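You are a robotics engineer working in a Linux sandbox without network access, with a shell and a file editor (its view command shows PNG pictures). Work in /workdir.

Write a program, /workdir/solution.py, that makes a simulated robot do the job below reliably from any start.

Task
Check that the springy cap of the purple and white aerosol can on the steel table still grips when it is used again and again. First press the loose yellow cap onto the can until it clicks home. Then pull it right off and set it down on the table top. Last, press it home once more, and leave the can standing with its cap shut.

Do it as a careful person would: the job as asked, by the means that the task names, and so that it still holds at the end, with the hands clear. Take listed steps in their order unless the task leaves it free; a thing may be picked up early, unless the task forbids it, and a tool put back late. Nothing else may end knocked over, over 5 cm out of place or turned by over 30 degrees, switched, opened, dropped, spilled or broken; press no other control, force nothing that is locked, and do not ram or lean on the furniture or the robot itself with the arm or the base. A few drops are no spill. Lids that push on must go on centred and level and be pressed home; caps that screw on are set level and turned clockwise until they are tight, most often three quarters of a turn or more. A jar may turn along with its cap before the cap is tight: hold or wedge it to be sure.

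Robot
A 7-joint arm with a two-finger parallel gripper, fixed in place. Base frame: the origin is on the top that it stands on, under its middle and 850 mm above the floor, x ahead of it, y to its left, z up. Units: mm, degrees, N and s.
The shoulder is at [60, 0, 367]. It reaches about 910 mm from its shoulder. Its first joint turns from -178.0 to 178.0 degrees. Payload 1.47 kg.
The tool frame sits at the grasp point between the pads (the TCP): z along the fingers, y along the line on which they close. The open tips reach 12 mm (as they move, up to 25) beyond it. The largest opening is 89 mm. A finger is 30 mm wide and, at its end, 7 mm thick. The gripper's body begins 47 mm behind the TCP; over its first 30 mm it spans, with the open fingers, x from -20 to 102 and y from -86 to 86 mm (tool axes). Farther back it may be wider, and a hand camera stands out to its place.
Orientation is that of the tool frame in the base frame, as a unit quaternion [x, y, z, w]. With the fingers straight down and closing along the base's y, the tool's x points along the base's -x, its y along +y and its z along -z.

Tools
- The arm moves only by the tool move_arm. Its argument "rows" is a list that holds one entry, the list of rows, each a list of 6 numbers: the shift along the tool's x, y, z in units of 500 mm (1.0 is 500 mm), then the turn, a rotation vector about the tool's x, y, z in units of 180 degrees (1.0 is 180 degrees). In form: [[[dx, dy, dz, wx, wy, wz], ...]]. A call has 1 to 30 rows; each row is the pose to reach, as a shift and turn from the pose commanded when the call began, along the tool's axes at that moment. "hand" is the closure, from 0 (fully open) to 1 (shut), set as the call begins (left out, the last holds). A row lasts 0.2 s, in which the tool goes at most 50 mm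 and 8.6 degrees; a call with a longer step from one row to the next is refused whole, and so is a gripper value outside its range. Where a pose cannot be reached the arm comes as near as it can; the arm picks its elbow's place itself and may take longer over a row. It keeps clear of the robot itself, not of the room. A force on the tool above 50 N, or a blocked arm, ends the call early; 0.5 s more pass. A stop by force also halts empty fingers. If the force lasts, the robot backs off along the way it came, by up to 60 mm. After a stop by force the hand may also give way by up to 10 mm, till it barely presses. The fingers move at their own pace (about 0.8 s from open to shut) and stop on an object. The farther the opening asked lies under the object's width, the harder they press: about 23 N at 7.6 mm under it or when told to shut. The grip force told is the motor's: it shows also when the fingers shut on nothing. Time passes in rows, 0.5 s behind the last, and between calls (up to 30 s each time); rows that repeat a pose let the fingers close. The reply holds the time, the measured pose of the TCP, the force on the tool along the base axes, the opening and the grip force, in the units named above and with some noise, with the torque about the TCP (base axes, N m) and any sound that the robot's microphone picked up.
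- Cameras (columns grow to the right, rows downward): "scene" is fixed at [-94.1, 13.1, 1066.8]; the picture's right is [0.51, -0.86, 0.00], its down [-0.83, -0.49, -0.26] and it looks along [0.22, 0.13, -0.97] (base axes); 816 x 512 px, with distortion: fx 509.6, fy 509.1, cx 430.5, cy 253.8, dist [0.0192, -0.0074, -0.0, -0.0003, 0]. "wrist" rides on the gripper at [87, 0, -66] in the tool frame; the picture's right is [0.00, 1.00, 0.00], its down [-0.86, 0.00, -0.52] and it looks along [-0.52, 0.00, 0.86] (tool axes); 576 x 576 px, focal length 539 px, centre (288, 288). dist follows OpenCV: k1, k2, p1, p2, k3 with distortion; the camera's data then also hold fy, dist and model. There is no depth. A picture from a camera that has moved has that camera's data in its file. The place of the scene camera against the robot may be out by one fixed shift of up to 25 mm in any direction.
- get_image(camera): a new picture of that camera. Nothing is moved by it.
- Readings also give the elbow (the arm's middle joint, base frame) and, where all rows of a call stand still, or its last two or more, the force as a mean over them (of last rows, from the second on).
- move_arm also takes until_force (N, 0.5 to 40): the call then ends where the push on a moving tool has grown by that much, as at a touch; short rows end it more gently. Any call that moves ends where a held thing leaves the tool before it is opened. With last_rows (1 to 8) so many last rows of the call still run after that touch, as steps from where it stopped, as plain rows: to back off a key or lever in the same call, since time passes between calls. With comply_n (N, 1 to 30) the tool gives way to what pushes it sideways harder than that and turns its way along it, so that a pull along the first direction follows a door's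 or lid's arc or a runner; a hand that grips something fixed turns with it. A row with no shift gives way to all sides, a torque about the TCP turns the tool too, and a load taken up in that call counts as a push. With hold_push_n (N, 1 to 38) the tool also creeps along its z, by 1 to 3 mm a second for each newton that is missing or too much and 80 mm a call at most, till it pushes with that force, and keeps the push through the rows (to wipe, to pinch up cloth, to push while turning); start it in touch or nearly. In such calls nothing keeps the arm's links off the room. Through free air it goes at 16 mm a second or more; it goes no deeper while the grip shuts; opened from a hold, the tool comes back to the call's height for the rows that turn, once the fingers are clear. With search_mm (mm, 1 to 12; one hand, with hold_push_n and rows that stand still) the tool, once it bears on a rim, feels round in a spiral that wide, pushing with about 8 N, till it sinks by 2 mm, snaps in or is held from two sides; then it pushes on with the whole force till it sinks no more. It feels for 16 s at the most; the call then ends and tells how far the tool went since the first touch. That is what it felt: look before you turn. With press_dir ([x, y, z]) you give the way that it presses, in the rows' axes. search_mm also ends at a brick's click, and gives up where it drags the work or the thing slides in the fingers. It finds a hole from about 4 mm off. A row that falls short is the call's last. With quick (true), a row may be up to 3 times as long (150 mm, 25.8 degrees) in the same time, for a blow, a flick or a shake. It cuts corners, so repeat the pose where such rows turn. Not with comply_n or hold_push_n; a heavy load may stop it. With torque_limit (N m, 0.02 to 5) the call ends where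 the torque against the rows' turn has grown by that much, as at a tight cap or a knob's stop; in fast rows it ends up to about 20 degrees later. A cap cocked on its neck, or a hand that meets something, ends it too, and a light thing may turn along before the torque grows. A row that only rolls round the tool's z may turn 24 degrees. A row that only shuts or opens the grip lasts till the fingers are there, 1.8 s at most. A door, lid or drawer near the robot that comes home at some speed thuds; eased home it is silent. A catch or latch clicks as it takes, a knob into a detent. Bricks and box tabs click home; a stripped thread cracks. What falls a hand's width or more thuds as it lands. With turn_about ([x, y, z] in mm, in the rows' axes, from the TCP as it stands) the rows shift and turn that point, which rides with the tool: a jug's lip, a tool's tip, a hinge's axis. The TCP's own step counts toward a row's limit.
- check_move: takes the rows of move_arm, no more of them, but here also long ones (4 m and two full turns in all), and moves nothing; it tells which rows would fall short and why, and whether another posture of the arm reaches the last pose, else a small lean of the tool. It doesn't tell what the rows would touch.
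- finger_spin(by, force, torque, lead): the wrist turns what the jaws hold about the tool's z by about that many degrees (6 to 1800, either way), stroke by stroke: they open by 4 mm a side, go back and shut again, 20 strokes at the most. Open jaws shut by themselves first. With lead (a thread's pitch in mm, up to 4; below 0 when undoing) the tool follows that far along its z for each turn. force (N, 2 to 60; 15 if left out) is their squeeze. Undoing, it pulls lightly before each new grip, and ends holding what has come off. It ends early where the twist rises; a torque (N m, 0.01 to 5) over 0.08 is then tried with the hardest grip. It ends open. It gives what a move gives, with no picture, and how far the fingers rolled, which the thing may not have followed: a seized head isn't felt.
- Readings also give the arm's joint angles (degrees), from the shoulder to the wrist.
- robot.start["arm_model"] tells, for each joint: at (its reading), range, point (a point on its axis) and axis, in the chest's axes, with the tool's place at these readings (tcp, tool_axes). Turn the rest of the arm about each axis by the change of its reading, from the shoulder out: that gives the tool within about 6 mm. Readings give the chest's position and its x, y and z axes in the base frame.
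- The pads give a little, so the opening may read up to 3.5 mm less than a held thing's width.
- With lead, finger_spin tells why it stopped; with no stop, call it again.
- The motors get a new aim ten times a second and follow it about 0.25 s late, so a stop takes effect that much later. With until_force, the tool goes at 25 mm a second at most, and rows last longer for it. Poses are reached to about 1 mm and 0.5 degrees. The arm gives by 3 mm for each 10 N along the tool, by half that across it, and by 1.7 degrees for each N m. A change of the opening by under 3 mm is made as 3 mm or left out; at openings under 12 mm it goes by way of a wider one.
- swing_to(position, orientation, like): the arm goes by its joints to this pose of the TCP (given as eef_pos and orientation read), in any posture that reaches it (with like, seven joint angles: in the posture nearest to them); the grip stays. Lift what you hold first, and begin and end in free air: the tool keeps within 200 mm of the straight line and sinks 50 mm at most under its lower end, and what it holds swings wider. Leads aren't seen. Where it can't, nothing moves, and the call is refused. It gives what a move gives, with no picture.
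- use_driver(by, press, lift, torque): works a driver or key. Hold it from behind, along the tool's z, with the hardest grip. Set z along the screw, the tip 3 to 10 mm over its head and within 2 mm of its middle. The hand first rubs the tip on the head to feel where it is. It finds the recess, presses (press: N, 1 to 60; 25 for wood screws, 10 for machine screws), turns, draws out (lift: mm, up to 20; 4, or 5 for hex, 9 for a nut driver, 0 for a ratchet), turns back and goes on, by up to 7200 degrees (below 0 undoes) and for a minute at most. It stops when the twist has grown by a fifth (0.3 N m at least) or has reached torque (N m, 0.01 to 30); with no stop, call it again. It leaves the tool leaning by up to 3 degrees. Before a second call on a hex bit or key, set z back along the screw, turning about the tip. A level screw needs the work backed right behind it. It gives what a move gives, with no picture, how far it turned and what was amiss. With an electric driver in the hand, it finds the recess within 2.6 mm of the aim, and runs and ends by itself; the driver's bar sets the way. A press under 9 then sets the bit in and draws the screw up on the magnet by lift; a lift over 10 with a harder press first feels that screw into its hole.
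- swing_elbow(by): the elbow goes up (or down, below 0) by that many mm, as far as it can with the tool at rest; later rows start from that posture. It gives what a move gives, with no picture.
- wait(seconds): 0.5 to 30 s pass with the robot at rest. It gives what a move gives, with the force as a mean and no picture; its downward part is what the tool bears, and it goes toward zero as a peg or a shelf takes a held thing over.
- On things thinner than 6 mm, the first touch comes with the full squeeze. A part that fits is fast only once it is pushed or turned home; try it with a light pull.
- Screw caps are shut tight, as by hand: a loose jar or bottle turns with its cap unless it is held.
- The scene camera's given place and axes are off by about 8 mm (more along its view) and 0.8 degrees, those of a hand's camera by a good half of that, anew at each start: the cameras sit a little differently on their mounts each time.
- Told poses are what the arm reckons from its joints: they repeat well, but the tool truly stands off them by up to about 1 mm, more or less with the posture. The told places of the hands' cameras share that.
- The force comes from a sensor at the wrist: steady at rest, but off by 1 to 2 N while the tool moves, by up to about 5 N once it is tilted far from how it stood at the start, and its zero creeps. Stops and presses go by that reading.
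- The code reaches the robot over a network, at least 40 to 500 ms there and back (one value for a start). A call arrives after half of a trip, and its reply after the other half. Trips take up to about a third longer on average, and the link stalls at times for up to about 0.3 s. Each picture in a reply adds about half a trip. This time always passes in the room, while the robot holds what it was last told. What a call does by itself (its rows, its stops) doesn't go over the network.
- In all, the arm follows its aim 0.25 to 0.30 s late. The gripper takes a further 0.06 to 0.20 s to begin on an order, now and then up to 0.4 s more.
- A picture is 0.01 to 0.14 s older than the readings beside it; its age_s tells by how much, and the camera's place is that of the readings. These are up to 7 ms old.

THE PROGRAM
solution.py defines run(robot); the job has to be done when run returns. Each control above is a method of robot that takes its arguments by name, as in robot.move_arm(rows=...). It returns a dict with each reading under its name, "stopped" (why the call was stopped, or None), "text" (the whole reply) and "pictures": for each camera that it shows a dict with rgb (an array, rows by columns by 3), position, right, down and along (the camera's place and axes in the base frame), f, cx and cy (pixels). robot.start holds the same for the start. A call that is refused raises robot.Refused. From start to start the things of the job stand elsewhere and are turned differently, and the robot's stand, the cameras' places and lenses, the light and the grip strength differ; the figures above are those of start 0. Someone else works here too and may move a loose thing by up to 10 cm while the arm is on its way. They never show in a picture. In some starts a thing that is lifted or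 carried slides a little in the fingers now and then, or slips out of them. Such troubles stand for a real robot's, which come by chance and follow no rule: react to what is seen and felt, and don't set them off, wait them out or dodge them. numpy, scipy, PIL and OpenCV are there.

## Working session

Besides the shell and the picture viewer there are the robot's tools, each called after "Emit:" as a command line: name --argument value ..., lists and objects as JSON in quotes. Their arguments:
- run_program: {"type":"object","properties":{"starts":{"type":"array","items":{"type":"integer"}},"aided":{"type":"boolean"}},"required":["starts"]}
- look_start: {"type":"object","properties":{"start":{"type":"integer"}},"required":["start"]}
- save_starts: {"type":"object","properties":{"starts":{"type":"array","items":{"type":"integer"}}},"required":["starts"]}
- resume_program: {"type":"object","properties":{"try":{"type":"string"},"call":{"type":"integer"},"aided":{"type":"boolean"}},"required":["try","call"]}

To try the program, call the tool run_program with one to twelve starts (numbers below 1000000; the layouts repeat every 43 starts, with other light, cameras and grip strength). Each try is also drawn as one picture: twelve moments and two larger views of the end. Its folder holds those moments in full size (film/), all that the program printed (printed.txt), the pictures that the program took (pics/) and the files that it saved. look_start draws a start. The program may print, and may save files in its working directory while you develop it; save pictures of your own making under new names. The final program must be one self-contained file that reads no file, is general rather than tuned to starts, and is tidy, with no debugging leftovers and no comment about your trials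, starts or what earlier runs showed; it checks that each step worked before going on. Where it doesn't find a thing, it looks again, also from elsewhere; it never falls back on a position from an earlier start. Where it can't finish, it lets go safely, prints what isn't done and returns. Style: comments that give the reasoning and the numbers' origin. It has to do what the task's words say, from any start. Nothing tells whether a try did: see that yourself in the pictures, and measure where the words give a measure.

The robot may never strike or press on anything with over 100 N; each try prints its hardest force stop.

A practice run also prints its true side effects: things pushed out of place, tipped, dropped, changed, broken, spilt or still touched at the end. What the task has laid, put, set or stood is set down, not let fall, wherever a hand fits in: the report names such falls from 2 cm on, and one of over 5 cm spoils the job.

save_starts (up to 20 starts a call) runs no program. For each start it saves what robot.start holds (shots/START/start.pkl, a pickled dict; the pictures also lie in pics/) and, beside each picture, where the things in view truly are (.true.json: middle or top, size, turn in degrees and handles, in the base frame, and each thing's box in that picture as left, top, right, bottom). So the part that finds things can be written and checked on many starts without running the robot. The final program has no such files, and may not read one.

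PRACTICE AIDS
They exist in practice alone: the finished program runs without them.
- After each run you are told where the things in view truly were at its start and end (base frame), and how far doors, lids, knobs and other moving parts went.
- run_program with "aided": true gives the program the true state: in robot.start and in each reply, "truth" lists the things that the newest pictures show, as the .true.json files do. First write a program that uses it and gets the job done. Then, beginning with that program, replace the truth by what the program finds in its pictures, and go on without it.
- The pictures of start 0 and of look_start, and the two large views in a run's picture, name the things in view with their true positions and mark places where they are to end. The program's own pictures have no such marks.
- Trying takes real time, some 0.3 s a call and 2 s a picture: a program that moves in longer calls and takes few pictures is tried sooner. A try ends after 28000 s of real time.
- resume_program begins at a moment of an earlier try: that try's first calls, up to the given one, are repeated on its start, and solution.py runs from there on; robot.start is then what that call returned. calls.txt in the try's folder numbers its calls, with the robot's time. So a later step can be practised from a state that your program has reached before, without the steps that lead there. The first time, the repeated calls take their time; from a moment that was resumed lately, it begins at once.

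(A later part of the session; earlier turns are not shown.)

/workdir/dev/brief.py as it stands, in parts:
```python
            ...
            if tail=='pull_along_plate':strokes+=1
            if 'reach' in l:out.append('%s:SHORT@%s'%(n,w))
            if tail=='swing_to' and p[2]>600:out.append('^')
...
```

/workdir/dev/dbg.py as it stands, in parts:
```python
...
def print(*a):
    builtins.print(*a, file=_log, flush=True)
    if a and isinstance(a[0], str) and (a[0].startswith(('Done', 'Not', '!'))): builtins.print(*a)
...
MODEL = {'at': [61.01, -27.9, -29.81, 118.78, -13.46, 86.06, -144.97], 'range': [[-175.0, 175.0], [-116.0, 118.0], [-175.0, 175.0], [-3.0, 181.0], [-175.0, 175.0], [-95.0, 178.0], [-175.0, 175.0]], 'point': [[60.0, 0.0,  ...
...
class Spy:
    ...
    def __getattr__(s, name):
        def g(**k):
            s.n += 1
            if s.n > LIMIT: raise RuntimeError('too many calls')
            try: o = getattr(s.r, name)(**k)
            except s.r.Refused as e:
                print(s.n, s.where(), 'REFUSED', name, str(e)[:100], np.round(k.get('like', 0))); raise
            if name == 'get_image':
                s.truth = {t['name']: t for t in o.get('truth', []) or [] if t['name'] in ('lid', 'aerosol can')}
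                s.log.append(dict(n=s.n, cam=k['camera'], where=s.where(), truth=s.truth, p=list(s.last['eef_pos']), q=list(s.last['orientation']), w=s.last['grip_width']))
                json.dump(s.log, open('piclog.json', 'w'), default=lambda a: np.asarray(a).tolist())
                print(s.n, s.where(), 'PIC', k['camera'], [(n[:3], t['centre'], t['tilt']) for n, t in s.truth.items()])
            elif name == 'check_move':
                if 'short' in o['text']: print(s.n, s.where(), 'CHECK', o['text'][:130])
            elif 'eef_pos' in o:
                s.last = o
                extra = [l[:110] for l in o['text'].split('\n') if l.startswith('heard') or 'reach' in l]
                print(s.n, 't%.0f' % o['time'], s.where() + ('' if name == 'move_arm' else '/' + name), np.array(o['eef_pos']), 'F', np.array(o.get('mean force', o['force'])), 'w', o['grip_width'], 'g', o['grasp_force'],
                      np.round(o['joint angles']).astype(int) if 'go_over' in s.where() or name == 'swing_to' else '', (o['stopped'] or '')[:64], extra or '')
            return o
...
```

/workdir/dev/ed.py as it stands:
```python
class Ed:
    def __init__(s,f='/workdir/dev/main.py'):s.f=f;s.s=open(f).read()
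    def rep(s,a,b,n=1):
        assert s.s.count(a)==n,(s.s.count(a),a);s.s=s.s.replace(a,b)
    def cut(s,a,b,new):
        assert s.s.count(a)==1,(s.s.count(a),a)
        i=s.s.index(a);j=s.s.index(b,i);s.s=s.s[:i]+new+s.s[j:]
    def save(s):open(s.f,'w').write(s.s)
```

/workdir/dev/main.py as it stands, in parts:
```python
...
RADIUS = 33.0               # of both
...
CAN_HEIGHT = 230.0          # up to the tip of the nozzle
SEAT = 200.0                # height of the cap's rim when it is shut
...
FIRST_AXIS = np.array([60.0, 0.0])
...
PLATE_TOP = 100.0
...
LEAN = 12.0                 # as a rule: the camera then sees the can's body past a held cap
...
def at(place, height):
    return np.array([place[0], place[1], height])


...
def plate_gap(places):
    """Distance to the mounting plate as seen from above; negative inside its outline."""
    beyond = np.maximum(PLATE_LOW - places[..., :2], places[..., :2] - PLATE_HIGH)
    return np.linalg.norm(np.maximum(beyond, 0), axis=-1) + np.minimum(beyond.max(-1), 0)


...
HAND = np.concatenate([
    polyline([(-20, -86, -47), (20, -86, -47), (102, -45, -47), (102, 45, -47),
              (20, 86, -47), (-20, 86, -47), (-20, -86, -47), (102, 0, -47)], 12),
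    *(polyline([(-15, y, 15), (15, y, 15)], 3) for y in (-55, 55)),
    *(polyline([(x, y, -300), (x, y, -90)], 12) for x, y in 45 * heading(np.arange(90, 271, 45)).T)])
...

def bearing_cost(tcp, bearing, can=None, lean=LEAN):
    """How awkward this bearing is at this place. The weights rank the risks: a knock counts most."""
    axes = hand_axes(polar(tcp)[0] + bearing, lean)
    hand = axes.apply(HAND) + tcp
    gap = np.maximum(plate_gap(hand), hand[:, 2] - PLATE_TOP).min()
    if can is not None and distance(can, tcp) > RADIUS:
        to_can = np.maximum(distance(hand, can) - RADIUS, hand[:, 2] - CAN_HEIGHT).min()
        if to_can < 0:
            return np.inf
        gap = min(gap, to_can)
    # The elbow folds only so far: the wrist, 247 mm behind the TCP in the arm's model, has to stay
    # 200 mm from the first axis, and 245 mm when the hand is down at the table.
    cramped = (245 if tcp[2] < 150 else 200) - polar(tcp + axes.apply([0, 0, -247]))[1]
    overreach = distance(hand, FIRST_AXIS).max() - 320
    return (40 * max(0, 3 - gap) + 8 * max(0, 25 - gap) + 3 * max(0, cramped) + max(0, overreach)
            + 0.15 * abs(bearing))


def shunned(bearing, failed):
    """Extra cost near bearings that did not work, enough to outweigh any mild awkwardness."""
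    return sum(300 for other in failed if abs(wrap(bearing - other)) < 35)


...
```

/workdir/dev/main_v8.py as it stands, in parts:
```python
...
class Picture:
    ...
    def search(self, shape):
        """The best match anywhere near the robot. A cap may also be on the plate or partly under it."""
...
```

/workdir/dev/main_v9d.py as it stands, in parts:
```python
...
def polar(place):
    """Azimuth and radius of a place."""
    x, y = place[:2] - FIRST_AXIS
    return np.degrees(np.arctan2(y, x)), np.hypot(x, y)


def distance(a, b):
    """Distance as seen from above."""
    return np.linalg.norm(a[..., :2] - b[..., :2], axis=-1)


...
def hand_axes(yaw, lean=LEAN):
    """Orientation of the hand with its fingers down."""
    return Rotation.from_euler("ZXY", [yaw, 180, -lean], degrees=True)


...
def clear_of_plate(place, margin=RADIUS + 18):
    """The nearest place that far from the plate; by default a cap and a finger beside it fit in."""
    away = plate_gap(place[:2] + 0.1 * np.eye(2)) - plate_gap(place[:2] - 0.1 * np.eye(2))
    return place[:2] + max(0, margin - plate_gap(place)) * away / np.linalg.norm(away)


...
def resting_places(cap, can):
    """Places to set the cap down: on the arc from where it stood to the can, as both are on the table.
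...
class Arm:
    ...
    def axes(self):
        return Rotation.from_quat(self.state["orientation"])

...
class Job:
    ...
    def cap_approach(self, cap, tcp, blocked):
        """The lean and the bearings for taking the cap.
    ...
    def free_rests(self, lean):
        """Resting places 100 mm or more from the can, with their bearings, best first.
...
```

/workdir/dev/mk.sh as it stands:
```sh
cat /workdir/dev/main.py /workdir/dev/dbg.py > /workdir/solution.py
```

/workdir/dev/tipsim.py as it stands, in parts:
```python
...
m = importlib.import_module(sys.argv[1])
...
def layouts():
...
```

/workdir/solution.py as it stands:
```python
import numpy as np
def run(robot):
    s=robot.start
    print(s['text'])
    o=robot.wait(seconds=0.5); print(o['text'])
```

```bash
cd /workdir; cp dev/main_v8.py solution.py; grep -l "blocked" runs/*/log.txt runs/*/printed.txt 2>/dev/null | tr '\n' ' '; echo; grep -h "blocked" runs/0[6-9]*/log.txt runs/1*/log.txt | cut -c1-220; cd dev; cat > t28.py <<'E'
import numpy as np, re
from scipy.spatial.transform import Rotation as R
src=open('dbg.py').read(); MODEL=eval(re.search(r'MODEL = (\{.*\})',src).group(1))
chest=np.array([0,0,367.])
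def fk(q):
    P=np.array(MODEL['point']+[MODEL['tcp']]); A=np.array(MODEL['axis']+[[0,0,-1]],float)
    for j in range(6,-1,-1):
        t=R.from_rotvec(np.array(MODEL['axis'][j])*(q[j]-MODEL['at'][j]),degrees=True); p=np.array(MODEL['point'][j])
        P[j+1:]=t.apply(P[j+1:]-p)+p; A[j+1:]=t.apply(A[j+1:])
    return P+chest,A
if __name__=='__main__':
    np.set_printoptions(precision=2,suppress=True)
    for q in ([79.4,-38.6,-131.5,167.2,-20.2,11.8,-113.9],[13,-44,-1,162,-12,70,-50]):
        P,A=fk(q); print(np.c_[P.round(),A])
E
python3 t28.py
```

```text
runs/054_start4/log.txt runs/058_start21/log.txt runs/060_start21/log.txt runs/061_start21/log.txt runs/062_start21/log.txt runs/063_start21/log.txt runs/083_start67/log.txt runs/092_start40/log.txt runs/093_start40/log.txt runs/100_start14/log.txt runs/039_start10/printed.txt runs/042_start10/printed.txt runs/051_start10/printed.txt runs/051_start12/printed.txt runs/051_start5/printed.txt runs/101_start14/printed.txt 
221 t414 pull_cap [  71.8 -161.1  242.1] F [ 0.5 -0.2 -0.3] w 64.3 g 17.8  stopped in row 2: the arm was blocked (arm near the robot's body 
800 t1333 pull_cap/rub [  71.9 -164.5  243.3] F [ 0.6 -0.4 -6.3] w 64.3 g 25.7  stopped in row 15: the arm was blocked (arm near the robot's bod 
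386 t635 pull_cap/grip_can [  64.2 -165.1  290.5] F [ 0.5 -0.1 -0.4] w 88.3 g 0.0  stopped in row 1: the arm was blocked (arm near the robot's body 
70 t154 pull_cap/rub [  72.2 -169.8  240.7] F [-0.1 -0.4 -5.6] w 64.3 g 24.3  stopped in row 3: the arm was blocked (arm near the robot's body 
239 t412 pull_cap/rub [  72.6 -172.5  236.2] F [ 0.2  0.2 -5. ] w 64.3 g 24.9  stopped in row 3: the arm was blocked (arm near the robot's body 
160 t318 pull_cap/grip_can [  71.1 -164.3  290.5] F [ 0.4 -0.1 -0.2] w 88.3 g 0.0  stopped in row 1: the arm was blocked (arm near the robot's body 
106 t184 draw_in [  56.5 -186.2  297.6] F [-0.5  0.3  0.9] w 88.7 g 0.1  stopped in row 1: the arm was blocked (arm near the robot's body 
38 t83 press_cap/pick_cap/grasp_cap/take_cap [381.1 227.8  63.9] F [-0.4  0.3  0. ] w 88.8 g 0.1  stopped in row 2: the arm was blocked (forearm on something outs 
67 t156 press_cap/pick_cap/grasp_cap/go_over [326.7 164.6 319. ] F [-0.4  0.1  0. ] w 88.8 g 0.1 [ 25 -29  -1 145  12  66  73] stopped in row 4: the arm was blocked; the commanded pose is now 
75 t182 press_cap/pick_cap/grasp_cap/take_cap [384.4 228.   63. ] F [-1.  -0.1  0.1] w 88.8 g 0.1  stopped in row 2: the arm was blocked (forearm on something outs 
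95 t231 press_cap/pick_cap/grasp_cap/go_over [316.2 162.  319.6] F [-0.5  0.3  0.2] w 88.8 g 0.1 [ 25 -28   0 144  11  70  55] stopped in row 4: the arm was blocked; the commanded pose is now 
103 t254 press_cap/pick_cap/grasp_cap/go_over [304.3 163.8 318.7] F [-0.5 -0.5  0.2] w 88.8 g 0.0 [ 28 -26   2 141   6  75  26] stopped in row 5: the arm was blocked (hand on something outside 
123 t306 press_cap/pick_cap/grasp_cap/go_over [304.3 163.1 320. ] F [-0.4 -0.5  0.5] w 88.8 g 0.0 [ 28 -26   1 141   6  75  26] stopped in row 5: the arm was blocked (hand on something outside 
136 t349 press_cap/pick_cap/grasp_cap/go_over [303.6 163.6 319.8] F [-0.2 -0.4  0.2] w 88.8 g 0.0 [ 28 -26   2 141   7  75  26] stopped in row 5: the arm was blocked (hand on something outside 
148 t387 press_cap/pick_cap/grasp_cap/take_cap [372.3 220.3  60.3] F [-0.6  0.7 -0.5] w 88.8 g 0.1  stopped in row 2: the arm was blocked (forearm on something outs 
13 t83 press_cap/pick_cap/grasp_cap/take_cap [381.5 228.5  64.1] F [-0.6  0.2  0.2] w 88.8 g 0.1  stopped in row 2: the arm was blocked (forearm on something outs 
60 t208 press_cap/pick_cap/grasp_cap/take_cap [384.4 229.1  61.7] F [-0.6  0.4  0.1] w 88.8 g 0.0  stopped in row 2: the arm was blocked (forearm on something outs 
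78 t251 press_cap/pick_cap/grasp_cap/go_over [316.7 162.  318.8] F [-0.5  0.3  0. ] w 88.8 g 0.1 [ 25 -28   0 144  11  70  55] stopped in row 4: the arm was blocked (hand on something outside 
90 t286 press_cap/pick_cap/grasp_cap/go_over [305.2 163.8 318.6] F [-0.5  0.1  0. ] w 88.8 g 0.1 [ 28 -26   1 141   6  74  26] stopped in row 5: the arm was blocked (hand on something outside 
110 t339 press_cap/pick_cap/grasp_cap/go_over [303.8 163.8 319.2] F [-0.7 -0.3  0. ] w 88.8 g 0.0 [ 28 -26   1 141   6  75  26] stopped in row 5: the arm was blocked (hand on something outside 
86 t154 put_cap_on_table/pick_cap/set_down_cap [278.9 -14.2  43.1] F [0.2 0.  0.7] w 88.8 g 0.0  stopped in row 1: the arm was blocked (forearm on something outs 
[[  60.      0.    367.      0.      0.      1.  ]
 [  60.      0.    367.     -0.98    0.18    0.  ]
 [  26.   -180.    596.     -0.11   -0.61    0.78]
 [  60.   -214.    574.      0.76    0.45    0.47]
 [ 193.   -117.    264.      0.25    0.45   -0.85]
 [ 193.   -117.    264.      0.51    0.69    0.52]
 [ 266.    -98.    167.      0.08    0.56   -0.82]
 [ 278.    -14.     43.      0.08    0.56   -0.83]]
[[  60.      0.    367.      0.      0.      1.  ]
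 [  60.      0.    367.     -0.22    0.97    0.  ]
 [-138.    -46.    578.     -0.68   -0.16    0.72]
 [-101.    -38.    614.     -0.21    0.98    0.01]
 [ 229.     35.    522.      0.86    0.19   -0.47]
 [ 229.     35.    522.     -0.3     0.94   -0.17]
 [ 293.     36.    416.     -0.09   -0.21   -0.97]
 [ 280.      5.    270.     -0.09   -0.21   -0.97]]
```

```bash
cd /workdir/dev; grep -h -B1 -A3 "blocked" ../runs/039_start10/printed.txt ../runs/042_start10/printed.txt ../runs/051_start10/printed.txt ../runs/051_start12/printed.txt ../runs/051_start5/printed.txt | cut -c1-200 | head -40; cat > t29.py <<'E'
import sys; sys.argv=['x','main']
from tipsim import *
from t28 import fk
def motor_gap(tcp,axes,can):
    z=axes.apply([0,0,1]); w=tcp-247*z
    side=np.cross(m.at(m.FIRST_AXIS,w[2])-w,z); side/=np.linalg.norm(side)
    u=np.cross(z,side)
    P=w+76*u+np.outer(np.linspace(-10,60,4),side)
    return (np.hypot(m.distance(P,can),np.maximum(P[:,2]-197,0))-33-45).min(), w+76*u
from scipy.spatial.transform import Rotation as R
print('contact',motor_gap(np.array([278.7,-14.3,43.3]),R.from_quat([0.721,0.626,0.224,-0.193]),np.array([119,-165.])))
L=layouts()
for n,(c,k,p) in sorted(L.items()):
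    out=[]
    for can in (k,p):
        j = m.Job.__new__(m.Job); j.arm = A(); j.can = np.array(can[:2]); j.rests = m.resting_places(np.array(c), np.array(k))
        if can is k: tcp=m.at(m.clear_of_plate(np.array(c),26),33)
        else:
            rest,bs=j.free_rests(m.LEAN)[0]; tcp=m.at(rest,33)
            out.append(('set',bs[0],round(motor_gap(tcp,m.hand_axes(m.polar(tcp)[0]+bs[0]),j.can)[0])))
        lean,bs=j.cap_approach(m.Fit(m.at(tcp,0),m.UP,None),tcp,[])
        out.append(('pick',bs[0],round(motor_gap(tcp,m.hand_axes(m.polar(tcp)[0]+bs[0],lean),j.can)[0])))
        rest,bs=j.free_rests(m.TIPPED)[0]; tcp=m.at(rest,33)
        out.append(('TIP',bs[0],round(motor_gap(tcp,m.hand_axes(m.polar(tcp)[0]+bs[0],m.TIPPED),j.can)[0])))
    print(n,out)
E
python3 t29.py
```

```text
42 t92 pull_cap/rub [  96.1 -165.   237.7] F [-0.5 -0.1 -4.9] w 64.4   
43 t94 pull_cap/rub [  96.5 -160.2  237.5] F [-0.5  0.1 -5.1] w 64.4  stopped in row 4: the arm was blocked (arm near th 
44 t96 pull_cap/rub [  96.3 -166.4  234.2] F [-0.3  2.8 10.4] w 64.4   
45 t97 pull_cap/rub [  96.5 -166.4  234.3] F [-0.6  0.4 -3.3] w 64.4  stopped in row 2: the arm was blocked (arm near th 
46 t98 pull_cap/rub [  97.6 -174.2  234.5] F [-0.4  3.3 19.5] w 64.4   
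47 t102 pull_cap/rub [  96.9 -164.6  233.8] F [-0.6  0.  -5.2] w 64.4   
48 t103 pull_cap/rub [  98.1 -172.1  233.5] F [-1.9  3.3 16.9] w 64.4   
--
78 t171 pull_cap/rub [  95.6 -171.4  236.9] F [-0.6  0.2 -5.3] w 64.4   
79 t173 pull_cap/rub [  95.8 -164.9  243. ] F [-0.6  0.  -5.3] w 64.4  stopped in row 9: the arm was blocked (arm near th 
80 t175 pull_cap/rub [  96.  -169.4  233.6] F [-0.5  0.8 -1.1] w 64.4   
81 t176 pull_cap/rub [  95.9 -168.8  233.5] F [-0.7  0.  -5.3] w 64.4  stopped in row 1: the arm was blocked (arm near th 
82 t177 pull_cap/rub [  97.  -177.1  233.6] F [-0.6  2.9 18. ] w 64.4   
83 t181 pull_cap/rub [  96.1 -166.9  233.4] F [-0.5 -0.1 -5.2] w 64.4   
84 t182 pull_cap/rub [  96.9 -175.1  232.9] F [-0.7  3.3 16.8] w 64.4   
--
every row is in reach
rub 94.6 [  96.3 -159.   237.1] -1 [-85. -52.   8. 170.   6.  74.  -5.] [51.0, 198.9, 587.8] stopped in row 5: the arm was blocked (arm near the robot's body); the commanded pose is now the measured o
back 95.7 [  96.4 -165.7  238. ] -1 [-86. -50.   8. 169.   6.  73.  -5.] [52.0, 190.9, 595.0] None []
every row is in reach
rub 99.6 [  96.6 -161.   247.7] -1 [-85. -52.   8. 168.   6.  76.  -4.] [50.1, 199.2, 587.9] None []
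back 100.7 [  96.6 -160.7  248.2] -1 [-85. -52.   8. 168.   6.  76.  -4.] [49.9, 199.8, 587.0] stopped in row 1: the arm was blocked (arm near the robot's body); the commanded pose is now the measured
every row is in reach
rub 104.6 [  96.6 -157.7  257.9] -2 [-86. -54.   8. 168.   6.  79.  -5.] [53.2, 208.0, 580.0] None []
back 105.8 [  95.6 -164.1  237.2] -1 [-86. -50.   9. 169.   6.  73.  -5.] [55.1, 193.1, 594.0] None []
--
     diff [-0.4 -4.1 73.3]
77 t167 press_cap/line_up [  96.8 -161.5  288.4] F [-0.6  0.  -0.3] w 60.8 g 3.6  stopped in row 4: the arm was blocked (arm near the robot's body 
78 t168 press_cap/line_up/swing_elbow [  96.8 -161.9  288.8] F [-0.5  0.1 -0.3] w 60.8 g 4.6   
79 t171 press_cap/line_up [  97.4 -160.5  249.7] F [-0.7  0.  -0.2] w 64.4 g 14.8   
80 press_cap/line_up PIC wrist [('aer', [98.0, -167.0, 115.0], 0), ('lid', [99.0, -165.0, 248.0], 0)]
--
5 t10 find/swing_to [185.1   0.4 695. ] F [-0.2  0.2 -0.2] w 88.8 g 0.0 [  0 -26   0  71   0 148   0]  
6 t13 find/swing_to [248.7  18.9 591.4] F [0.1 0.1 0. ] w 88.8 g 0.0 [ 13 -36  -1 102  -4 123 -27] the arm was blocked; the commanded pose is now the measured one 
7 find PIC scene [('aer', [366.0, -81.0, 115.0], 0)]
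8 t15 find/swing_to [260.1  15.6 558. ] F [ 0.3  0.1 -0.3] w 88.8 g 0.0 [ 15 -40  -2 111  -6 115 -35] the arm was blocked (hand on something outside); the commanded p 
9 find PIC scene [('aer', [366.0, -81.0, 115.0], 0)]
10 t18 find/swing_to [270.  -48.6 319.8] F [ 0.4 -0.1  0.3] w 88.8 g 0.0 [  1 -54  -1 159 -13  78 -74]  
11 find/note PIC wrist [('aer', [366.0, -81.0, 115.0], 0), ('lid', [230.0, 100.0, 30.0], 0)]
--
contact (np.float64(-20.02524930143757), array([ 194.08527192, -116.48634655,  265.07307855]))
0 [('pick', 0, 62), ('TIP', -50, 102), ('set', 0, 55), ('pick', 0, 55), ('TIP', -50, 73)]
1 [('pick', -90, 67), ('TIP', -75, 210), ('set', 70, 83), ('pick', -90, 7), ('TIP', -75, 129)]
2 [('pick', 0, 59), ('TIP', -85, 117), ('set', 0, 58), ('pick', 0, 58), ('TIP', -85, 118)]
3 [('pick', 0, 163), ('TIP', 50, 144), ('set', 0, 61), ('pick', 0, 61), ('TIP', -55, 35)]
4 [('pick', -90, 32), ('TIP', -75, 176), ('set', 70, 61), ('pick', 90, 53), ('TIP', -75, 109)]
5 [('pick', -90, 50), ('TIP', 75, -31), ('set', -70, 73), ('pick', -90, 56), ('TIP', 75, -19)]
6 [('pick', 0, 96), ('TIP', -50, 167), ('set', 0, 79), ('pick', 0, 79), ('TIP', -50, 137)]
7 [('pick', 0, 94), ('TIP', -85, 162), ('set', 0, 83), ('pick', 0, 83), ('TIP', -85, 138)]
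8 [('pick', 70, 42), ('TIP', 65, -14), ('set', 70, 48), ('pick', 70, 48), ('TIP', 70, -11)]
9 [('pick', 0, 139), ('TIP', 50, 75), ('set', 0, 69), ('pick', 0, 69), ('TIP', 50, -56)]
10 [('pick', 0, 38), ('TIP', -80, -14), ('set', -70, 49), ('pick', -70, 49), ('TIP', -65, -15)]
11 [('pick', 35, 29), ('TIP', -45, 107), ('set', 0, 38), ('pick', 0, 38), ('TIP', -40, 7)]
12 [('pick', 0, 118), ('TIP', -80, 256), ('set', 0, 115), ('pick', 0, 115), ('TIP', -80, 213)]
13 [('pick', 0, 143), ('TIP', -85, 223), ('set', 0, 119), ('pick', 0, 119), ('TIP', -85, 193)]
14 [('pick', 0, 93), ('TIP', -85, 186), ('set', 0, 118), ('pick', 0, 118), ('TIP', -85, 192)]
15 [('pick', 0, 38), ('TIP', -80, 162), ('set', -70, 15), ('pick', -70, 15), ('TIP', 85, -30)]
16 [('pick', -70, 49), ('TIP', -80, 187), ('set', -70, 40), ('pick', -70, 40), ('TIP', -80, 160)]
17 [('pick', 0, 102), ('TIP', -55, 156), ('set', 0, 48), ('pick', 0, 48), ('TIP', -55, 28)]
18 [('pick', 0, 161), ('TIP', -85, 247), ('set', 0, 115), ('pick', 0, 115), ('TIP', -85, 192)]
19 [('pick', 5, 39), ('TIP', -80, 136), ('set', 0, 38), ('pick', 0, 38), ('TIP', -50, 21)]
20 [('pick', 0, 179), ('TIP', 50, 158), ('set', 0, 61), ('pick', 0, 61), ('TIP', -55, 33)]
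21 [('pick', 70, 60), ('TIP', -75, 176), ('set', 70, 42), ('pick', 70, 42), ('TIP', 80, -15)]
22 [('pick', 0, 93), ('TIP', -80, 225), ('set', 0, 111), ('pick', 0, 111), ('TIP', -80, 207)]
23 [('pick', 70, 89), ('TIP', -90, 169), ('set', 70, 99), ('pick', 70, 99), ('TIP', -90, 174)]
24 [('pick', 70, 62), ('TIP', -90, 136), ('set', 70, 77), ('pick', 70, 77), ('TIP', -90, 149)]
25 [('pick', -90, 16), ('TIP', -75, 156), ('set', -70, 69), ('pick', -90, 52), ('TIP', 75, -22)]
26 [('pick', -25, 80), ('TIP', 50, 98), ('set', -70, 75), ('pick', -70, 75), ('TIP', -85, 112)]
27 [('pick', -25, 125), ('TIP', 70, 170), ('set', 0, 58), ('pick', 0, 58), ('TIP', -55, 31)]
28 [('pick', 0, 122), ('TIP', 45, 35), ('set', 0, 42), ('pick', 0, 42), ('TIP', -85, 111)]
29 [('pick', 0, 113), ('TIP', -85, 205), ('set', 0, 119), ('pick', 0, 119), ('TIP', -85, 194)]
30 [('pick', 0, 138), ('TIP', -80, 279), ('set', 0, 109), ('pick', 0, 109), ('TIP', -80, 205)]
31 [('pick', 0, 74), ('TIP', 45, 75), ('set', 0, 73), ('pick', 0, 73), ('TIP', -85, 128)]
32 [('pick', -90, 10), ('TIP', -75, 142), ('set', 70, 82), ('pick', -90, 6), ('TIP', -75, 127)]
33 [('pick', 0, 112), ('TIP', -55, 163), ('set', -70, 73), ('pick', -70, 73), ('TIP', 70, -23)]
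34 [('pick', 90, 56), ('TIP', -75, 114), ('set', 70, 66), ('pick', -90, -4), ('TIP', -75, 113)]
35 [('pick', -70, 75), ('TIP', -70, 177), ('set', -70, 54), ('pick', -70, 54), ('TIP', -70, 145)]
36 [('pick', 0, 131), ('TIP', -85, 229), ('set', 0, 123), ('pick', 0, 123), ('TIP', -85, 194)]
37 [('pick', 70, 39), ('TIP', -80, 143), ('set', -70, 39), ('pick', -70, 39), ('TIP', -80, 156)]
38 [('pick', 70, 90), ('TIP', -90, 170), ('set', 70, 103), ('pick', 70, 103), ('TIP', -90, 179)]
40 [('pick', 0, 110), ('TIP', -80, 249), ('set', 0, 51), ('pick', 0, 51), ('TIP', -90, -13)]
41 [('pick', -180, -2), ('TIP', -60, 86), ('set', -180, 7), ('pick', -180, 7), ('TIP', -60, 95)]
42 [('pick', 10, 46), ('TIP', -90, 191), ('set', 0, 38), ('pick', 0, 38), ('TIP', -90, 173)]
```

```bash
cd /workdir/dev; python3 - <<'E'
from ed import Ed
e=Ed()
e.cut('def bearing_cost(', 'def shunned(', '''def gap_to_can(hand, wrist, fingers, can):
    """Room between the standing can and the hand's points, or the motor of the sixth joint.

    By the arm's model that motor sits 76 mm from the wrist toward the arm's foot. It is about 45 mm
    in radius, sticks out 105 mm to one side, and comes down to the can's dome when the hand leans.
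    """
    side = np.cross(at(FIRST_AXIS, wrist[2]) - wrist, fingers)
    side /= np.linalg.norm(side)
    motor = wrist + 76 * np.cross(fingers, side) + np.outer(np.linspace(-10, 60, 4), side)
    return min(np.maximum(distance(hand, can) - RADIUS, hand[:, 2] - CAN_HEIGHT).min(),
               np.hypot(distance(motor, can), np.maximum(motor[:, 2] - SEAT, 0)).min() - RADIUS - 45)


def bearing_cost(tcp, bearing, can=None, lean=LEAN):
    """How awkward this bearing is at this place. The weights rank the risks: a knock counts most."""
    axes = hand_axes(polar(tcp)[0] + bearing, lean)
    hand, fingers = axes.apply(HAND) + tcp, axes.apply([0, 0, 1])
    wrist = tcp - 247 * fingers     # by the arm's model
    gap = np.maximum(plate_gap(hand), hand[:, 2] - PLATE_TOP).min()
    if can is not None and distance(can, tcp) > RADIUS:
        to_can = gap_to_can(hand, wrist, fingers, can)
        if to_can < 0:
            return np.inf
        gap = min(gap, to_can)
    # The elbow folds only so far: the wrist has to stay 200 mm from the first axis, and 245 mm when
    # the hand is down at the table.
    cramped = (245 if tcp[2] < 150 else 200) - polar(wrist)[1]
    overreach = distance(hand, FIRST_AXIS).max() - 320
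    return (40 * max(0, 3 - gap) + 8 * max(0, 25 - gap) + 3 * max(0, cramped) + max(0, overreach)
            + 0.15 * abs(bearing))


''')
e.save()
d=Ed('/workdir/dev/dbg.py')
d.rep("if l.startswith('heard') or 'reach' in l]","if l.startswith('heard') or 'reach' in l or 'leant' in l]")
d.save()
b=Ed('/workdir/dev/brief.py')
b.rep("            if 'reach' in l:","            if 'leant' in l:out.append('%s:LEANT@%s'%(n,w))\n            if 'reach' in l:")
b.save()
E
awk 'length>120' main.py; (python3 t29.py > t29.out &) ; python3 tipsim.py main v | sed 's/np.float64//' | awk '/#|!|eeee|oue|layouts|steep/'; cat t29.out
```

```text
(27, 12.0, 255, ['uc', 'c', 'eeeeeeee', 'ouc', 'ouc', 'eeeeeeee', 'c'], (1.0))
(42, 12.0, 196, ['ueoueoue', 'c', 'C', 'ec', 'oueoueou', 'Oueoueou', 'eoueoueo'], (1.0))
42 layouts; rounds [(1, 239), (2, 143), (3, 159), (4, 41), (8, 6)] mean 2.06 stuck 0
steep for upright []
contact (np.float64(-20.02524930143757), array([ 194.08527192, -116.48634655,  265.07307855]))
0 [('pick', 0, 62), ('TIP', -50, 102), ('set', 0, 55), ('pick', 0, 55), ('TIP', -50, 73)]
1 [('pick', -90, 67), ('TIP', -75, 210), ('set', 70, 83), ('pick', 90, 74), ('TIP', -70, 120)]
2 [('pick', 0, 59), ('TIP', -50, 54), ('set', 0, 58), ('pick', 0, 58), ('TIP', -50, 56)]
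3 [('pick', 0, 163), ('TIP', 50, 144), ('set', 0, 61), ('pick', 0, 61), ('TIP', -55, 35)]
4 [('pick', -90, 32), ('TIP', -75, 176), ('set', 70, 61), ('pick', 90, 53), ('TIP', 125, 44)]
5 [('pick', -90, 50), ('TIP', -75, 190), ('set', -70, 73), ('pick', -90, 56), ('TIP', -75, 173)]
6 [('pick', 0, 96), ('TIP', -50, 167), ('set', 0, 79), ('pick', 0, 79), ('TIP', -50, 137)]
7 [('pick', 0, 94), ('TIP', -85, 162), ('set', 0, 83), ('pick', 0, 83), ('TIP', -85, 138)]
8 [('pick', 70, 42), ('TIP', -60, 81), ('set', 70, 48), ('pick', 70, 48), ('TIP', -80, 74)]
9 [('pick', 0, 139), ('TIP', 50, 75), ('set', 0, 69), ('pick', 0, 69), ('TIP', -55, 36)]
10 [('pick', 0, 38), ('TIP', 80, 107), ('set', -70, 49), ('pick', -70, 49), ('TIP', 60, 104)]
11 [('pick', 35, 29), ('TIP', -45, 107), ('set', 0, 38), ('pick', 0, 38), ('TIP', -45, 17)]
12 [('pick', 0, 118), ('TIP', -80, 256), ('set', 0, 115), ('pick', 0, 115), ('TIP', -80, 213)]
13 [('pick', 0, 143), ('TIP', -85, 223), ('set', 0, 119), ('pick', 0, 119), ('TIP', -85, 193)]
14 [('pick', 0, 93), ('TIP', -85, 186), ('set', 0, 118), ('pick', 0, 118), ('TIP', -85, 192)]
15 [('pick', 0, 38), ('TIP', -80, 162), ('set', 0, 67), ('pick', 0, 67), ('TIP', -55, 87)]
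16 [('pick', -70, 49), ('TIP', -80, 187), ('set', -70, 40), ('pick', -70, 40), ('TIP', -80, 160)]
17 [('pick', 0, 102), ('TIP', -55, 156), ('set', 0, 48), ('pick', 0, 48), ('TIP', -55, 28)]
18 [('pick', 0, 161), ('TIP', -85, 247), ('set', 0, 115), ('pick', 0, 115), ('TIP', -85, 192)]
19 [('pick', 5, 39), ('TIP', -35, 65), ('set', 0, 38), ('pick', 0, 38), ('TIP', -50, 21)]
20 [('pick', 0, 179), ('TIP', 50, 158), ('set', 0, 61), ('pick', 0, 61), ('TIP', -55, 33)]
21 [('pick', 70, 60), ('TIP', -75, 176), ('set', 70, 42), ('pick', 70, 42), ('TIP', -70, 119)]
22 [('pick', 0, 93), ('TIP', -80, 225), ('set', 0, 111), ('pick', 0, 111), ('TIP', -80, 207)]
23 [('pick', 70, 89), ('TIP', -75, 205), ('set', 70, 99), ('pick', 70, 99), ('TIP', -90, 174)]
24 [('pick', 70, 62), ('TIP', -75, 163), ('set', 70, 77), ('pick', 70, 77), ('TIP', -70, 118)]
25 [('pick', 90, 91), ('TIP', -75, 156), ('set', -70, 69), ('pick', -90, 52), ('TIP', -75, 169)]
26 [('pick', -25, 80), ('TIP', 50, 98), ('set', -70, 75), ('pick', -70, 75), ('TIP', -45, 49)]
27 [('pick', -25, 125), ('TIP', 70, 170), ('set', 0, 58), ('pick', 0, 58), ('TIP', -55, 31)]
28 [('pick', 0, 122), ('TIP', 45, 35), ('set', 0, 42), ('pick', 0, 42), ('TIP', -45, 51)]
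29 [('pick', 0, 113), ('TIP', -85, 205), ('set', 0, 119), ('pick', 0, 119), ('TIP', -85, 194)]
30 [('pick', 0, 138), ('TIP', -80, 279), ('set', 0, 109), ('pick', 0, 109), ('TIP', -80, 205)]
31 [('pick', 0, 74), ('TIP', 45, 75), ('set', 0, 73), ('pick', 0, 73), ('TIP', -85, 128)]
32 [('pick', 90, 82), ('TIP', -70, 135), ('set', 70, 82), ('pick', 90, 73), ('TIP', -70, 119)]
33 [('pick', 0, 112), ('TIP', -55, 163), ('set', -70, 73), ('pick', -70, 73), ('TIP', -70, 70)]
34 [('pick', 90, 56), ('TIP', -75, 163), ('set', 70, 66), ('pick', 90, 58), ('TIP', 115, 30)]
35 [('pick', -70, 75), ('TIP', -70, 177), ('set', -70, 54), ('pick', -70, 54), ('TIP', -70, 145)]
36 [('pick', 0, 131), ('TIP', -85, 229), ('set', 0, 123), ('pick', 0, 123), ('TIP', -85, 194)]
37 [('pick', 70, 39), ('TIP', -75, 136), ('set', -70, 39), ('pick', -70, 39), ('TIP', -80, 156)]
38 [('pick', 70, 90), ('TIP', -70, 146), ('set', 70, 103), ('pick', 70, 103), ('TIP', -90, 179)]
40 [('pick', 0, 110), ('TIP', -80, 249), ('set', 0, 51), ('pick', 0, 51), ('TIP', 90, 162)]
41 [('pick', 135, 30), ('TIP', -60, 86), ('set', 150, 30), ('pick', 150, 30), ('TIP', -60, 95)]
42 [('pick', 10, 46), ('TIP', -90, 191), ('set', 0, 38), ('pick', 0, 38), ('TIP', -75, 155)]
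```

```bash
cd /workdir; cp dev/main.py dev/main_v9e.py; sh dev/mk.sh
```

```text
(no output)
```

Emit:
run_program --starts '[101,111,118,120,127,130,99,100,102,103,104,105]'

```text
start 101: the program ran to its end; ended at 215 s after 125 calls; force stops 0; side effects: none; picture: runs/102_start101/film.png
truly, at the start (base frame, mm): aerosol can middle [29.0, -193.0, 115.0], turned -131.0 degrees; white hand towel middle [158.0, -398.0, 272.0], its own corners [[248.0, -397.0, 73.0], [63.0, -406.0, 75.0], [60.0, -408.0, 107.0], [248.0, -407.0, 107.0]], 5% lying open; cold lever of the sink tap middle [656.0, -333.0, 138.0], turned to 0.0 degrees (shut 0.0, open 80.0); paper roll of the paper towel holder middle [185.0, -370.0, 826.0], turned to 0.0 degrees (shut 0.0, open 360.0)
truly, at the end (base frame, mm): aerosol can middle [30.0, -191.0, 115.0], turned -130.0 degrees; lid middle [30.0, -191.0, 230.0], turned 68.0 degrees; white hand towel middle [158.0, -398.0, 272.0], its own corners [[248.0, -397.0, 73.0], [63.0, -406.0, 75.0], [60.0, -408.0, 107.0], [248.0, -407.0, 107.0]], 5% lying open; nail brush middle [100.0, -350.0, 15.0], turned -180.0 degrees
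truly, parts that move: cold lever of the sink tap turns from 0 (shut) to 80 (open) degrees: 0 at the start, 0 to 0 on the way, 0 at the end; paper roll of the paper towel holder turns from 0 (shut) to 360 (open) degrees: 0 at the start, 0 to 0 on the way, 0 at the end; lever of the door to the golf den turns from 0 (shut) to 40 (open) degrees: -0 at the start, -0 to -0 on the way, -0 at the end
Done: the cap clicked home, came off, was set down and clicked home again.

start 111: the program ran to its end; ended at 205 s after 114 calls; force stops 0; side effects: none; picture: runs/102_start111/film.png
truly, at the start (base frame, mm): aerosol can middle [254.0, -84.0, 115.0], turned -121.0 degrees; steel side table top [170.0, 47.0, 0.0], turned -90.0 degrees; white hand towel middle [448.0, 107.0, 272.0], its own corners [[447.0, 198.0, 73.0], [456.0, 13.0, 75.0], [458.0, 10.0, 107.0], [457.0, 198.0, 107.0]], 5% lying open; paper roll of the paper towel holder middle [420.0, 135.0, 826.0], turned to 0.0 degrees (shut 0.0, open 360.0); lid middle [280.0, 100.0, 30.0], turned -90.0 degrees
truly, at the end (base frame, mm): steel side table top [170.0, 47.0, 0.0], turned -90.0 degrees; lid middle [257.0, -82.0, 230.0], turned 128.0 degrees; white hand towel middle [448.0, 107.0, 272.0], its own corners [[447.0, 198.0, 73.0], [456.0, 13.0, 75.0], [458.0, 10.0, 107.0], [457.0, 198.0, 107.0]], 5% lying open; nail brush middle [400.0, 50.0, 15.0], turned -90.0 degrees; lever of the door to the golf den middle [345.0, -405.0, 92.0], turned to -0.0 degrees (shut 0.0, open 40.0)
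truly, parts that move: paper roll of the paper towel holder turns from 0 (shut) to 360 (open) degrees: 0 at the start, 0 to 0 on the way, 0 at the end; lever of the door to the golf den turns from 0 (shut) to 40 (open) degrees: -0 at the start, -0 to -0 on the way, -0 at the end
Done: the cap clicked home, came off, was set down and clicked home again.

start 118: the program ran to its end; ended at 208 s after 104 calls; force stops 0; side effects: none; picture: runs/102_start118/film.png
truly, at the start (base frame, mm): aerosol can middle [97.0, -186.0, 115.0], turned -176.0 degrees; steel side table top [153.0, -87.0, 0.0], turned -135.0 degrees; white hand towel middle [393.0, -240.0, 272.0], its own corners [[456.0, -176.0, 73.0], [331.0, -313.0, 75.0], [331.0, -317.0, 106.0], [464.0, -183.0, 107.0]], 5% lying open; lever of the door to the golf den middle [-42.0, -531.0, 92.0], turned to -0.0 degrees (shut 0.0, open 40.0); nail brush middle [318.0, -247.0, 15.0], turned -135.0 degrees; lid middle [269.0, -127.0, 30.0], turned -135.0 degrees
truly, at the end (base frame, mm): aerosol can middle [98.0, -185.0, 115.0], turned -177.0 degrees; steel side table top [153.0, -87.0, 0.0], turned -135.0 degrees; lid middle [98.0, -185.0, 230.0], turned 79.0 degrees; white hand towel middle [393.0, -240.0, 272.0], its own corners [[456.0, -176.0, 73.0], [331.0, -313.0, 75.0], [331.0, -317.0, 106.0], [464.0, -183.0, 107.0]], 5% lying open; nail brush middle [318.0, -247.0, 15.0], turned -135.0 degrees; lever of the door to the golf den middle [-42.0, -531.0, 92.0], turned to -0.0 degrees (shut 0.0, open 40.0)
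truly, parts that move: lever of the door to the golf den turns from 0 (shut) to 40 (open) degrees: -0 at the start, -0 to -0 on the way, -0 at the end; paper roll of the paper towel holder turns from 0 (shut) to 360 (open) degrees: 0 at the start, 0 to 0 on the way, 0 at the end
Done: the cap clicked home, came off, was set down and clicked home again.

start 120: the program ran to its end; ended at 187 s after 117 calls; force stops 0; side effects: none; picture: runs/102_start120/film.png
truly, at the start (base frame, mm): aerosol can middle [128.0, -172.0, 115.0], turned -3.0 degrees; steel side table top [153.0, -87.0, 0.0], turned -135.0 degrees; white hand towel middle [393.0, -240.0, 272.0], its own corners [[456.0, -174.0, 73.0], [334.0, -313.0, 75.0], [333.0, -317.0, 106.0], [463.0, -181.0, 108.0]], 5% lying open; nail brush middle [318.0, -247.0, 15.0], turned -135.0 degrees; lid middle [269.0, -127.0, 30.0], turned -135.0 degrees
truly, at the end (base frame, mm): aerosol can middle [126.0, -172.0, 115.0], turned -5.0 degrees; lid middle [126.0, -172.0, 230.0], turned 66.0 degrees; white hand towel middle [393.0, -240.0, 272.0], its own corners [[456.0, -174.0, 73.0], [334.0, -313.0, 75.0], [333.0, -317.0, 106.0], [463.0, -181.0, 108.0]], 5% lying open; nail brush middle [318.0, -247.0, 15.0], turned -135.0 degrees
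truly, parts that move: lever of the door to the golf den turns from 0 (shut) to 40 (open) degrees: -0 at the start, -0 to -0 on the way, -0 at the end
Done: the cap clicked home, came off, was set down and clicked home again.

start 127: the program ran to its end; ended at 180 s after 107 calls; force stops 0; side effects: none; picture: runs/102_start127/film.png
truly, at the start (base frame, mm): aerosol can middle [11.0, -189.0, 115.0], turned 131.0 degrees; steel side table top [97.0, -170.0, 0.0], turned 180.0 degrees; white hand towel middle [157.0, -448.0, 272.0], its own corners [[248.0, -447.0, 73.0], [63.0, -456.0, 75.0], [60.0, -458.0, 107.0], [248.0, -457.0, 107.0]], 5% lying open; lid middle [150.0, -280.0, 30.0], turned 180.0 degrees; nail brush middle [100.0, -400.0, 15.0], turned 180.0 degrees
truly, at the end (base frame, mm): aerosol can middle [14.0, -188.0, 115.0], turned 131.0 degrees; steel side table top [97.0, -170.0, 0.0], turned 180.0 degrees; lid middle [14.0, -188.0, 230.0], turned 76.0 degrees; white hand towel middle [157.0, -448.0, 272.0], its own corners [[248.0, -447.0, 73.0], [63.0, -456.0, 75.0], [60.0, -458.0, 107.0], [248.0, -457.0, 107.0]], 5% lying open; nail brush middle [100.0, -400.0, 15.0], turned 180.0 degrees
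Done: the cap clicked home, came off, was set down and clicked home again.

start 130: the program ran to its end; ended at 192 s after 93 calls; force stops 0; side effects: none; picture: runs/102_start130/film.png
truly, at the start (base frame, mm): aerosol can middle [36.0, -226.0, 115.0], turned 9.0 degrees; white hand towel middle [393.0, -240.0, 272.0], its own corners [[456.0, -176.0, 73.0], [331.0, -312.0, 75.0], [331.0, -316.0, 106.0], [464.0, -183.0, 107.0]], 5% lying open; lever of the door to the golf den middle [-42.0, -531.0, 92.0], turned to -0.0 degrees (shut 0.0, open 40.0); nail brush middle [318.0, -247.0, 15.0], turned -135.0 degrees; lid middle [269.0, -127.0, 30.0], turned -135.0 degrees
truly, at the end (base frame, mm): aerosol can middle [38.0, -225.0, 115.0], turned 11.0 degrees; lid middle [38.0, -225.0, 230.0], turned -67.0 degrees; white hand towel middle [393.0, -240.0, 272.0], its own corners [[456.0, -176.0, 73.0], [331.0, -312.0, 75.0], [331.0, -316.0, 106.0], [464.0, -183.0, 107.0]], 5% lying open; lever of the door to the golf den middle [-42.0, -531.0, 92.0], turned to -0.0 degrees (shut 0.0, open 40.0)
truly, parts that move: lever of the door to the golf den turns from 0 (shut) to 40 (open) degrees: -0 at the start, -0 to -0 on the way, -0 at the end
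Done: the cap clicked home, came off, was set down and clicked home again.

start 99: the program ran to its end; ended at 194 s after 109 calls; force stops 0; side effects: none; picture: runs/102_start99/film.png
truly, at the start (base frame, mm): aerosol can middle [108.0, -194.0, 115.0], turned -58.0 degrees; steel side table top [170.0, -53.0, 0.0], turned -90.0 degrees; lever of the door to the golf den middle [346.0, -505.0, 92.0], turned to -0.0 degrees (shut 0.0, open 40.0)
truly, at the end (base frame, mm): aerosol can middle [108.0, -191.0, 115.0], turned -56.0 degrees; steel side table top [170.0, -53.0, 0.0], turned -90.0 degrees; lid middle [108.0, -191.0, 230.0], turned -103.0 degrees; white hand towel middle [448.0, 8.0, 272.0], its own corners [[447.0, 98.0, 73.0], [456.0, -87.0, 75.0], [458.0, -90.0, 107.0], [457.0, 98.0, 107.0]], 5% lying open; nail brush middle [400.0, -50.0, 15.0], turned -90.0 degrees
truly, parts that move: lever of the door to the golf den turns from 0 (shut) to 40 (open) degrees: -0 at the start, -0 to -0 on the way, -0 at the end; paper roll of the paper towel holder turns from 0 (shut) to 360 (open) degrees: 0 at the start, 0 to 0 on the way, 0 at the end
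Done: the cap clicked home, came off, was set down and clicked home again.

start 100: the program ran to its end; ended at 188 s after 101 calls; force stops 0; side effects: none; picture: runs/102_start100/film.png
truly, at the start (base frame, mm): aerosol can middle [171.0, -175.0, 115.0], turned -139.0 degrees; steel side table top [170.0, -53.0, 0.0], turned -90.0 degrees; white hand towel middle [448.0, 8.0, 272.0], its own corners [[447.0, 98.0, 73.0], [456.0, -87.0, 75.0], [458.0, -90.0, 107.0], [457.0, 98.0, 107.0]], 5% lying open; lid middle [280.0, 0.0, 30.0], turned -90.0 degrees; nail brush middle [400.0, -50.0, 15.0], turned -90.0 degrees
truly, at the end (base frame, mm): aerosol can middle [171.0, -173.0, 115.0], turned -140.0 degrees; steel side table top [170.0, -53.0, 0.0], turned -90.0 degrees; lid middle [171.0, -173.0, 230.0], turned -157.0 degrees; white hand towel middle [448.0, 8.0, 272.0], its own corners [[447.0, 98.0, 73.0], [456.0, -87.0, 75.0], [458.0, -90.0, 107.0], [457.0, 98.0, 107.0]], 5% lying open; nail brush middle [400.0, -50.0, 15.0], turned -90.0 degrees
truly, parts that move: lever of the door to the golf den turns from 0 (shut) to 40 (open) degrees: -0 at the start, -0 to -0 on the way, -0 at the end
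Done: the cap clicked home, came off, was set down and clicked home again.

start 102: the program ran to its end; ended at 171 s after 99 calls; force stops 0; side effects: none; picture: runs/102_start102/film.png
truly, at the start (base frame, mm): aerosol can middle [200.0, -152.0, 115.0], turned 159.0 degrees; steel side table top [170.0, -3.0, 0.0], turned -90.0 degrees; white hand towel middle [448.0, 57.0, 272.0], its own corners [[447.0, 148.0, 73.0], [456.0, -37.0, 75.0], [458.0, -40.0, 107.0], [457.0, 148.0, 107.0]], 5% lying open; paper roll of the paper towel holder middle [420.0, 85.0, 826.0], turned to 0.0 degrees (shut 0.0, open 360.0); lid middle [280.0, 50.0, 30.0], turned -90.0 degrees; nail brush middle [400.0, 0.0, 15.0], turned -90.0 degrees
truly, at the end (base frame, mm): aerosol can middle [200.0, -152.0, 115.0], turned 156.0 degrees; steel side table top [170.0, -3.0, 0.0], turned -90.0 degrees; lid middle [200.0, -152.0, 230.0], turned 137.0 degrees; white hand towel middle [448.0, 57.0, 272.0], its own corners [[447.0, 148.0, 73.0], [456.0, -37.0, 75.0], [458.0, -40.0, 107.0], [457.0, 148.0, 107.0]], 5% lying open; nail brush middle [400.0, 0.0, 15.0], turned -90.0 degrees; lever of the door to the golf den middle [345.0, -455.0, 92.0], turned to -0.0 degrees (shut 0.0, open 40.0)
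truly, parts that move: paper roll of the paper towel holder turns from 0 (shut) to 360 (open) degrees: 0 at the start, 0 to 0 on the way, 0 at the end; lever of the door to the golf den turns from 0 (shut) to 40 (open) degrees: -0 at the start, -0 to -0 on the way, -0 at the end
Done: the cap clicked home, came off, was set down and clicked home again.

start 103: the program ran to its end; ended at 306 s after 178 calls; force stops 0; side effects: none; picture: runs/102_start103/film.png
truly, at the start (base frame, mm): aerosol can middle [331.0, 202.0, 115.0], turned 33.0 degrees; white hand towel middle [240.0, 393.0, 272.0], its own corners [[176.0, 456.0, 73.0], [313.0, 332.0, 75.0], [317.0, 331.0, 107.0], [183.0, 464.0, 107.0]], 5% lying open; lid middle [127.0, 269.0, 30.0], turned -45.0 degrees; nail brush middle [247.0, 318.0, 15.0], turned -45.0 degrees
truly, at the end (base frame, mm): aerosol can middle [330.0, 202.0, 115.0], turned 29.0 degrees; lid middle [330.0, 202.0, 230.0], turned 68.0 degrees; white hand towel middle [240.0, 393.0, 272.0], its own corners [[175.0, 455.0, 73.0], [314.0, 330.0, 75.0], [316.0, 332.0, 106.0], [180.0, 463.0, 107.0]], 5% lying open; nail brush middle [249.0, 320.0, 15.0], turned -46.0 degrees; lever of the door to the golf den middle [531.0, -42.0, 92.0], turned to -0.0 degrees (shut 0.0, open 40.0)
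truly, parts that move: lever of the door to the golf den turns from 0 (shut) to 40 (open) degrees: -0 at the start, -0 to -0 on the way, -0 at the end
Done: the cap clicked home, came off, was set down and clicked home again.

start 104: the program ran to its end; ended at 209 s after 129 calls; force stops 0; side effects: none; picture: runs/102_start104/film.png
truly, at the start (base frame, mm): aerosol can middle [107.0, -221.0, 115.0], turned -34.0 degrees; steel side table top [170.0, -53.0, 0.0], turned -90.0 degrees; white hand towel middle [448.0, 8.0, 272.0], its own corners [[446.0, 99.0, 73.0], [456.0, -87.0, 75.0], [458.0, -90.0, 106.0], [456.0, 99.0, 107.0]], 5% lying open; paper roll of the paper towel holder middle [420.0, 35.0, 826.0], turned to 0.0 degrees (shut 0.0, open 360.0); lid middle [280.0, 0.0, 30.0], turned -90.0 degrees
truly, at the end (base frame, mm): aerosol can middle [110.0, -221.0, 115.0], turned -34.0 degrees; steel side table top [170.0, -53.0, 0.0], turned -90.0 degrees; lid middle [110.0, -221.0, 230.0], turned -179.0 degrees; white hand towel middle [448.0, 8.0, 272.0], its own corners [[446.0, 99.0, 73.0], [456.0, -87.0, 75.0], [458.0, -90.0, 106.0], [456.0, 99.0, 107.0]], 5% lying open; lever of the door to the golf den middle [345.0, -505.0, 92.0], turned to -0.0 degrees (shut 0.0, open 40.0)
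truly, parts that move: paper roll of the paper towel holder turns from 0 (shut) to 360 (open) degrees: 0 at the start, 0 to 0 on the way, 0 at the end; lever of the door to the golf den turns from 0 (shut) to 40 (open) degrees: -0 at the start, -0 to -0 on the way, -0 at the end
Done: the cap clicked home, came off, was set down and clicked home again.

start 105: the program ran to its end; ended at 236 s after 117 calls; force stops 0; side effects: none; picture: runs/102_start105/film.png
truly, at the start (base frame, mm): aerosol can middle [230.0, 190.0, 115.0], turned -138.0 degrees; white hand towel middle [239.0, 394.0, 272.0], its own corners [[173.0, 458.0, 73.0], [311.0, 334.0, 74.0], [315.0, 333.0, 106.0], [181.0, 465.0, 108.0]], 5% lying open; lid middle [127.0, 269.0, 30.0], turned -45.0 degrees
truly, at the end (base frame, mm): aerosol can middle [230.0, 189.0, 115.0], turned -138.0 degrees; lid middle [230.0, 189.0, 230.0], turned 72.0 degrees; white hand towel middle [239.0, 394.0, 272.0], its own corners [[173.0, 458.0, 73.0], [311.0, 334.0, 74.0], [315.0, 333.0, 106.0], [181.0, 465.0, 108.0]], 5% lying open; nail brush middle [247.0, 318.0, 15.0], turned -45.0 degrees; lever of the door to the golf den middle [531.0, -42.0, 92.0], turned to -0.0 degrees (shut 0.0, open 40.0)
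truly, parts that move: lever of the door to the golf den turns from 0 (shut) to 40 (open) degrees: -0 at the start, -0 to -0 on the way, -0 at the end
Done: the cap clicked home, came off, was set down and clicked home again.
```

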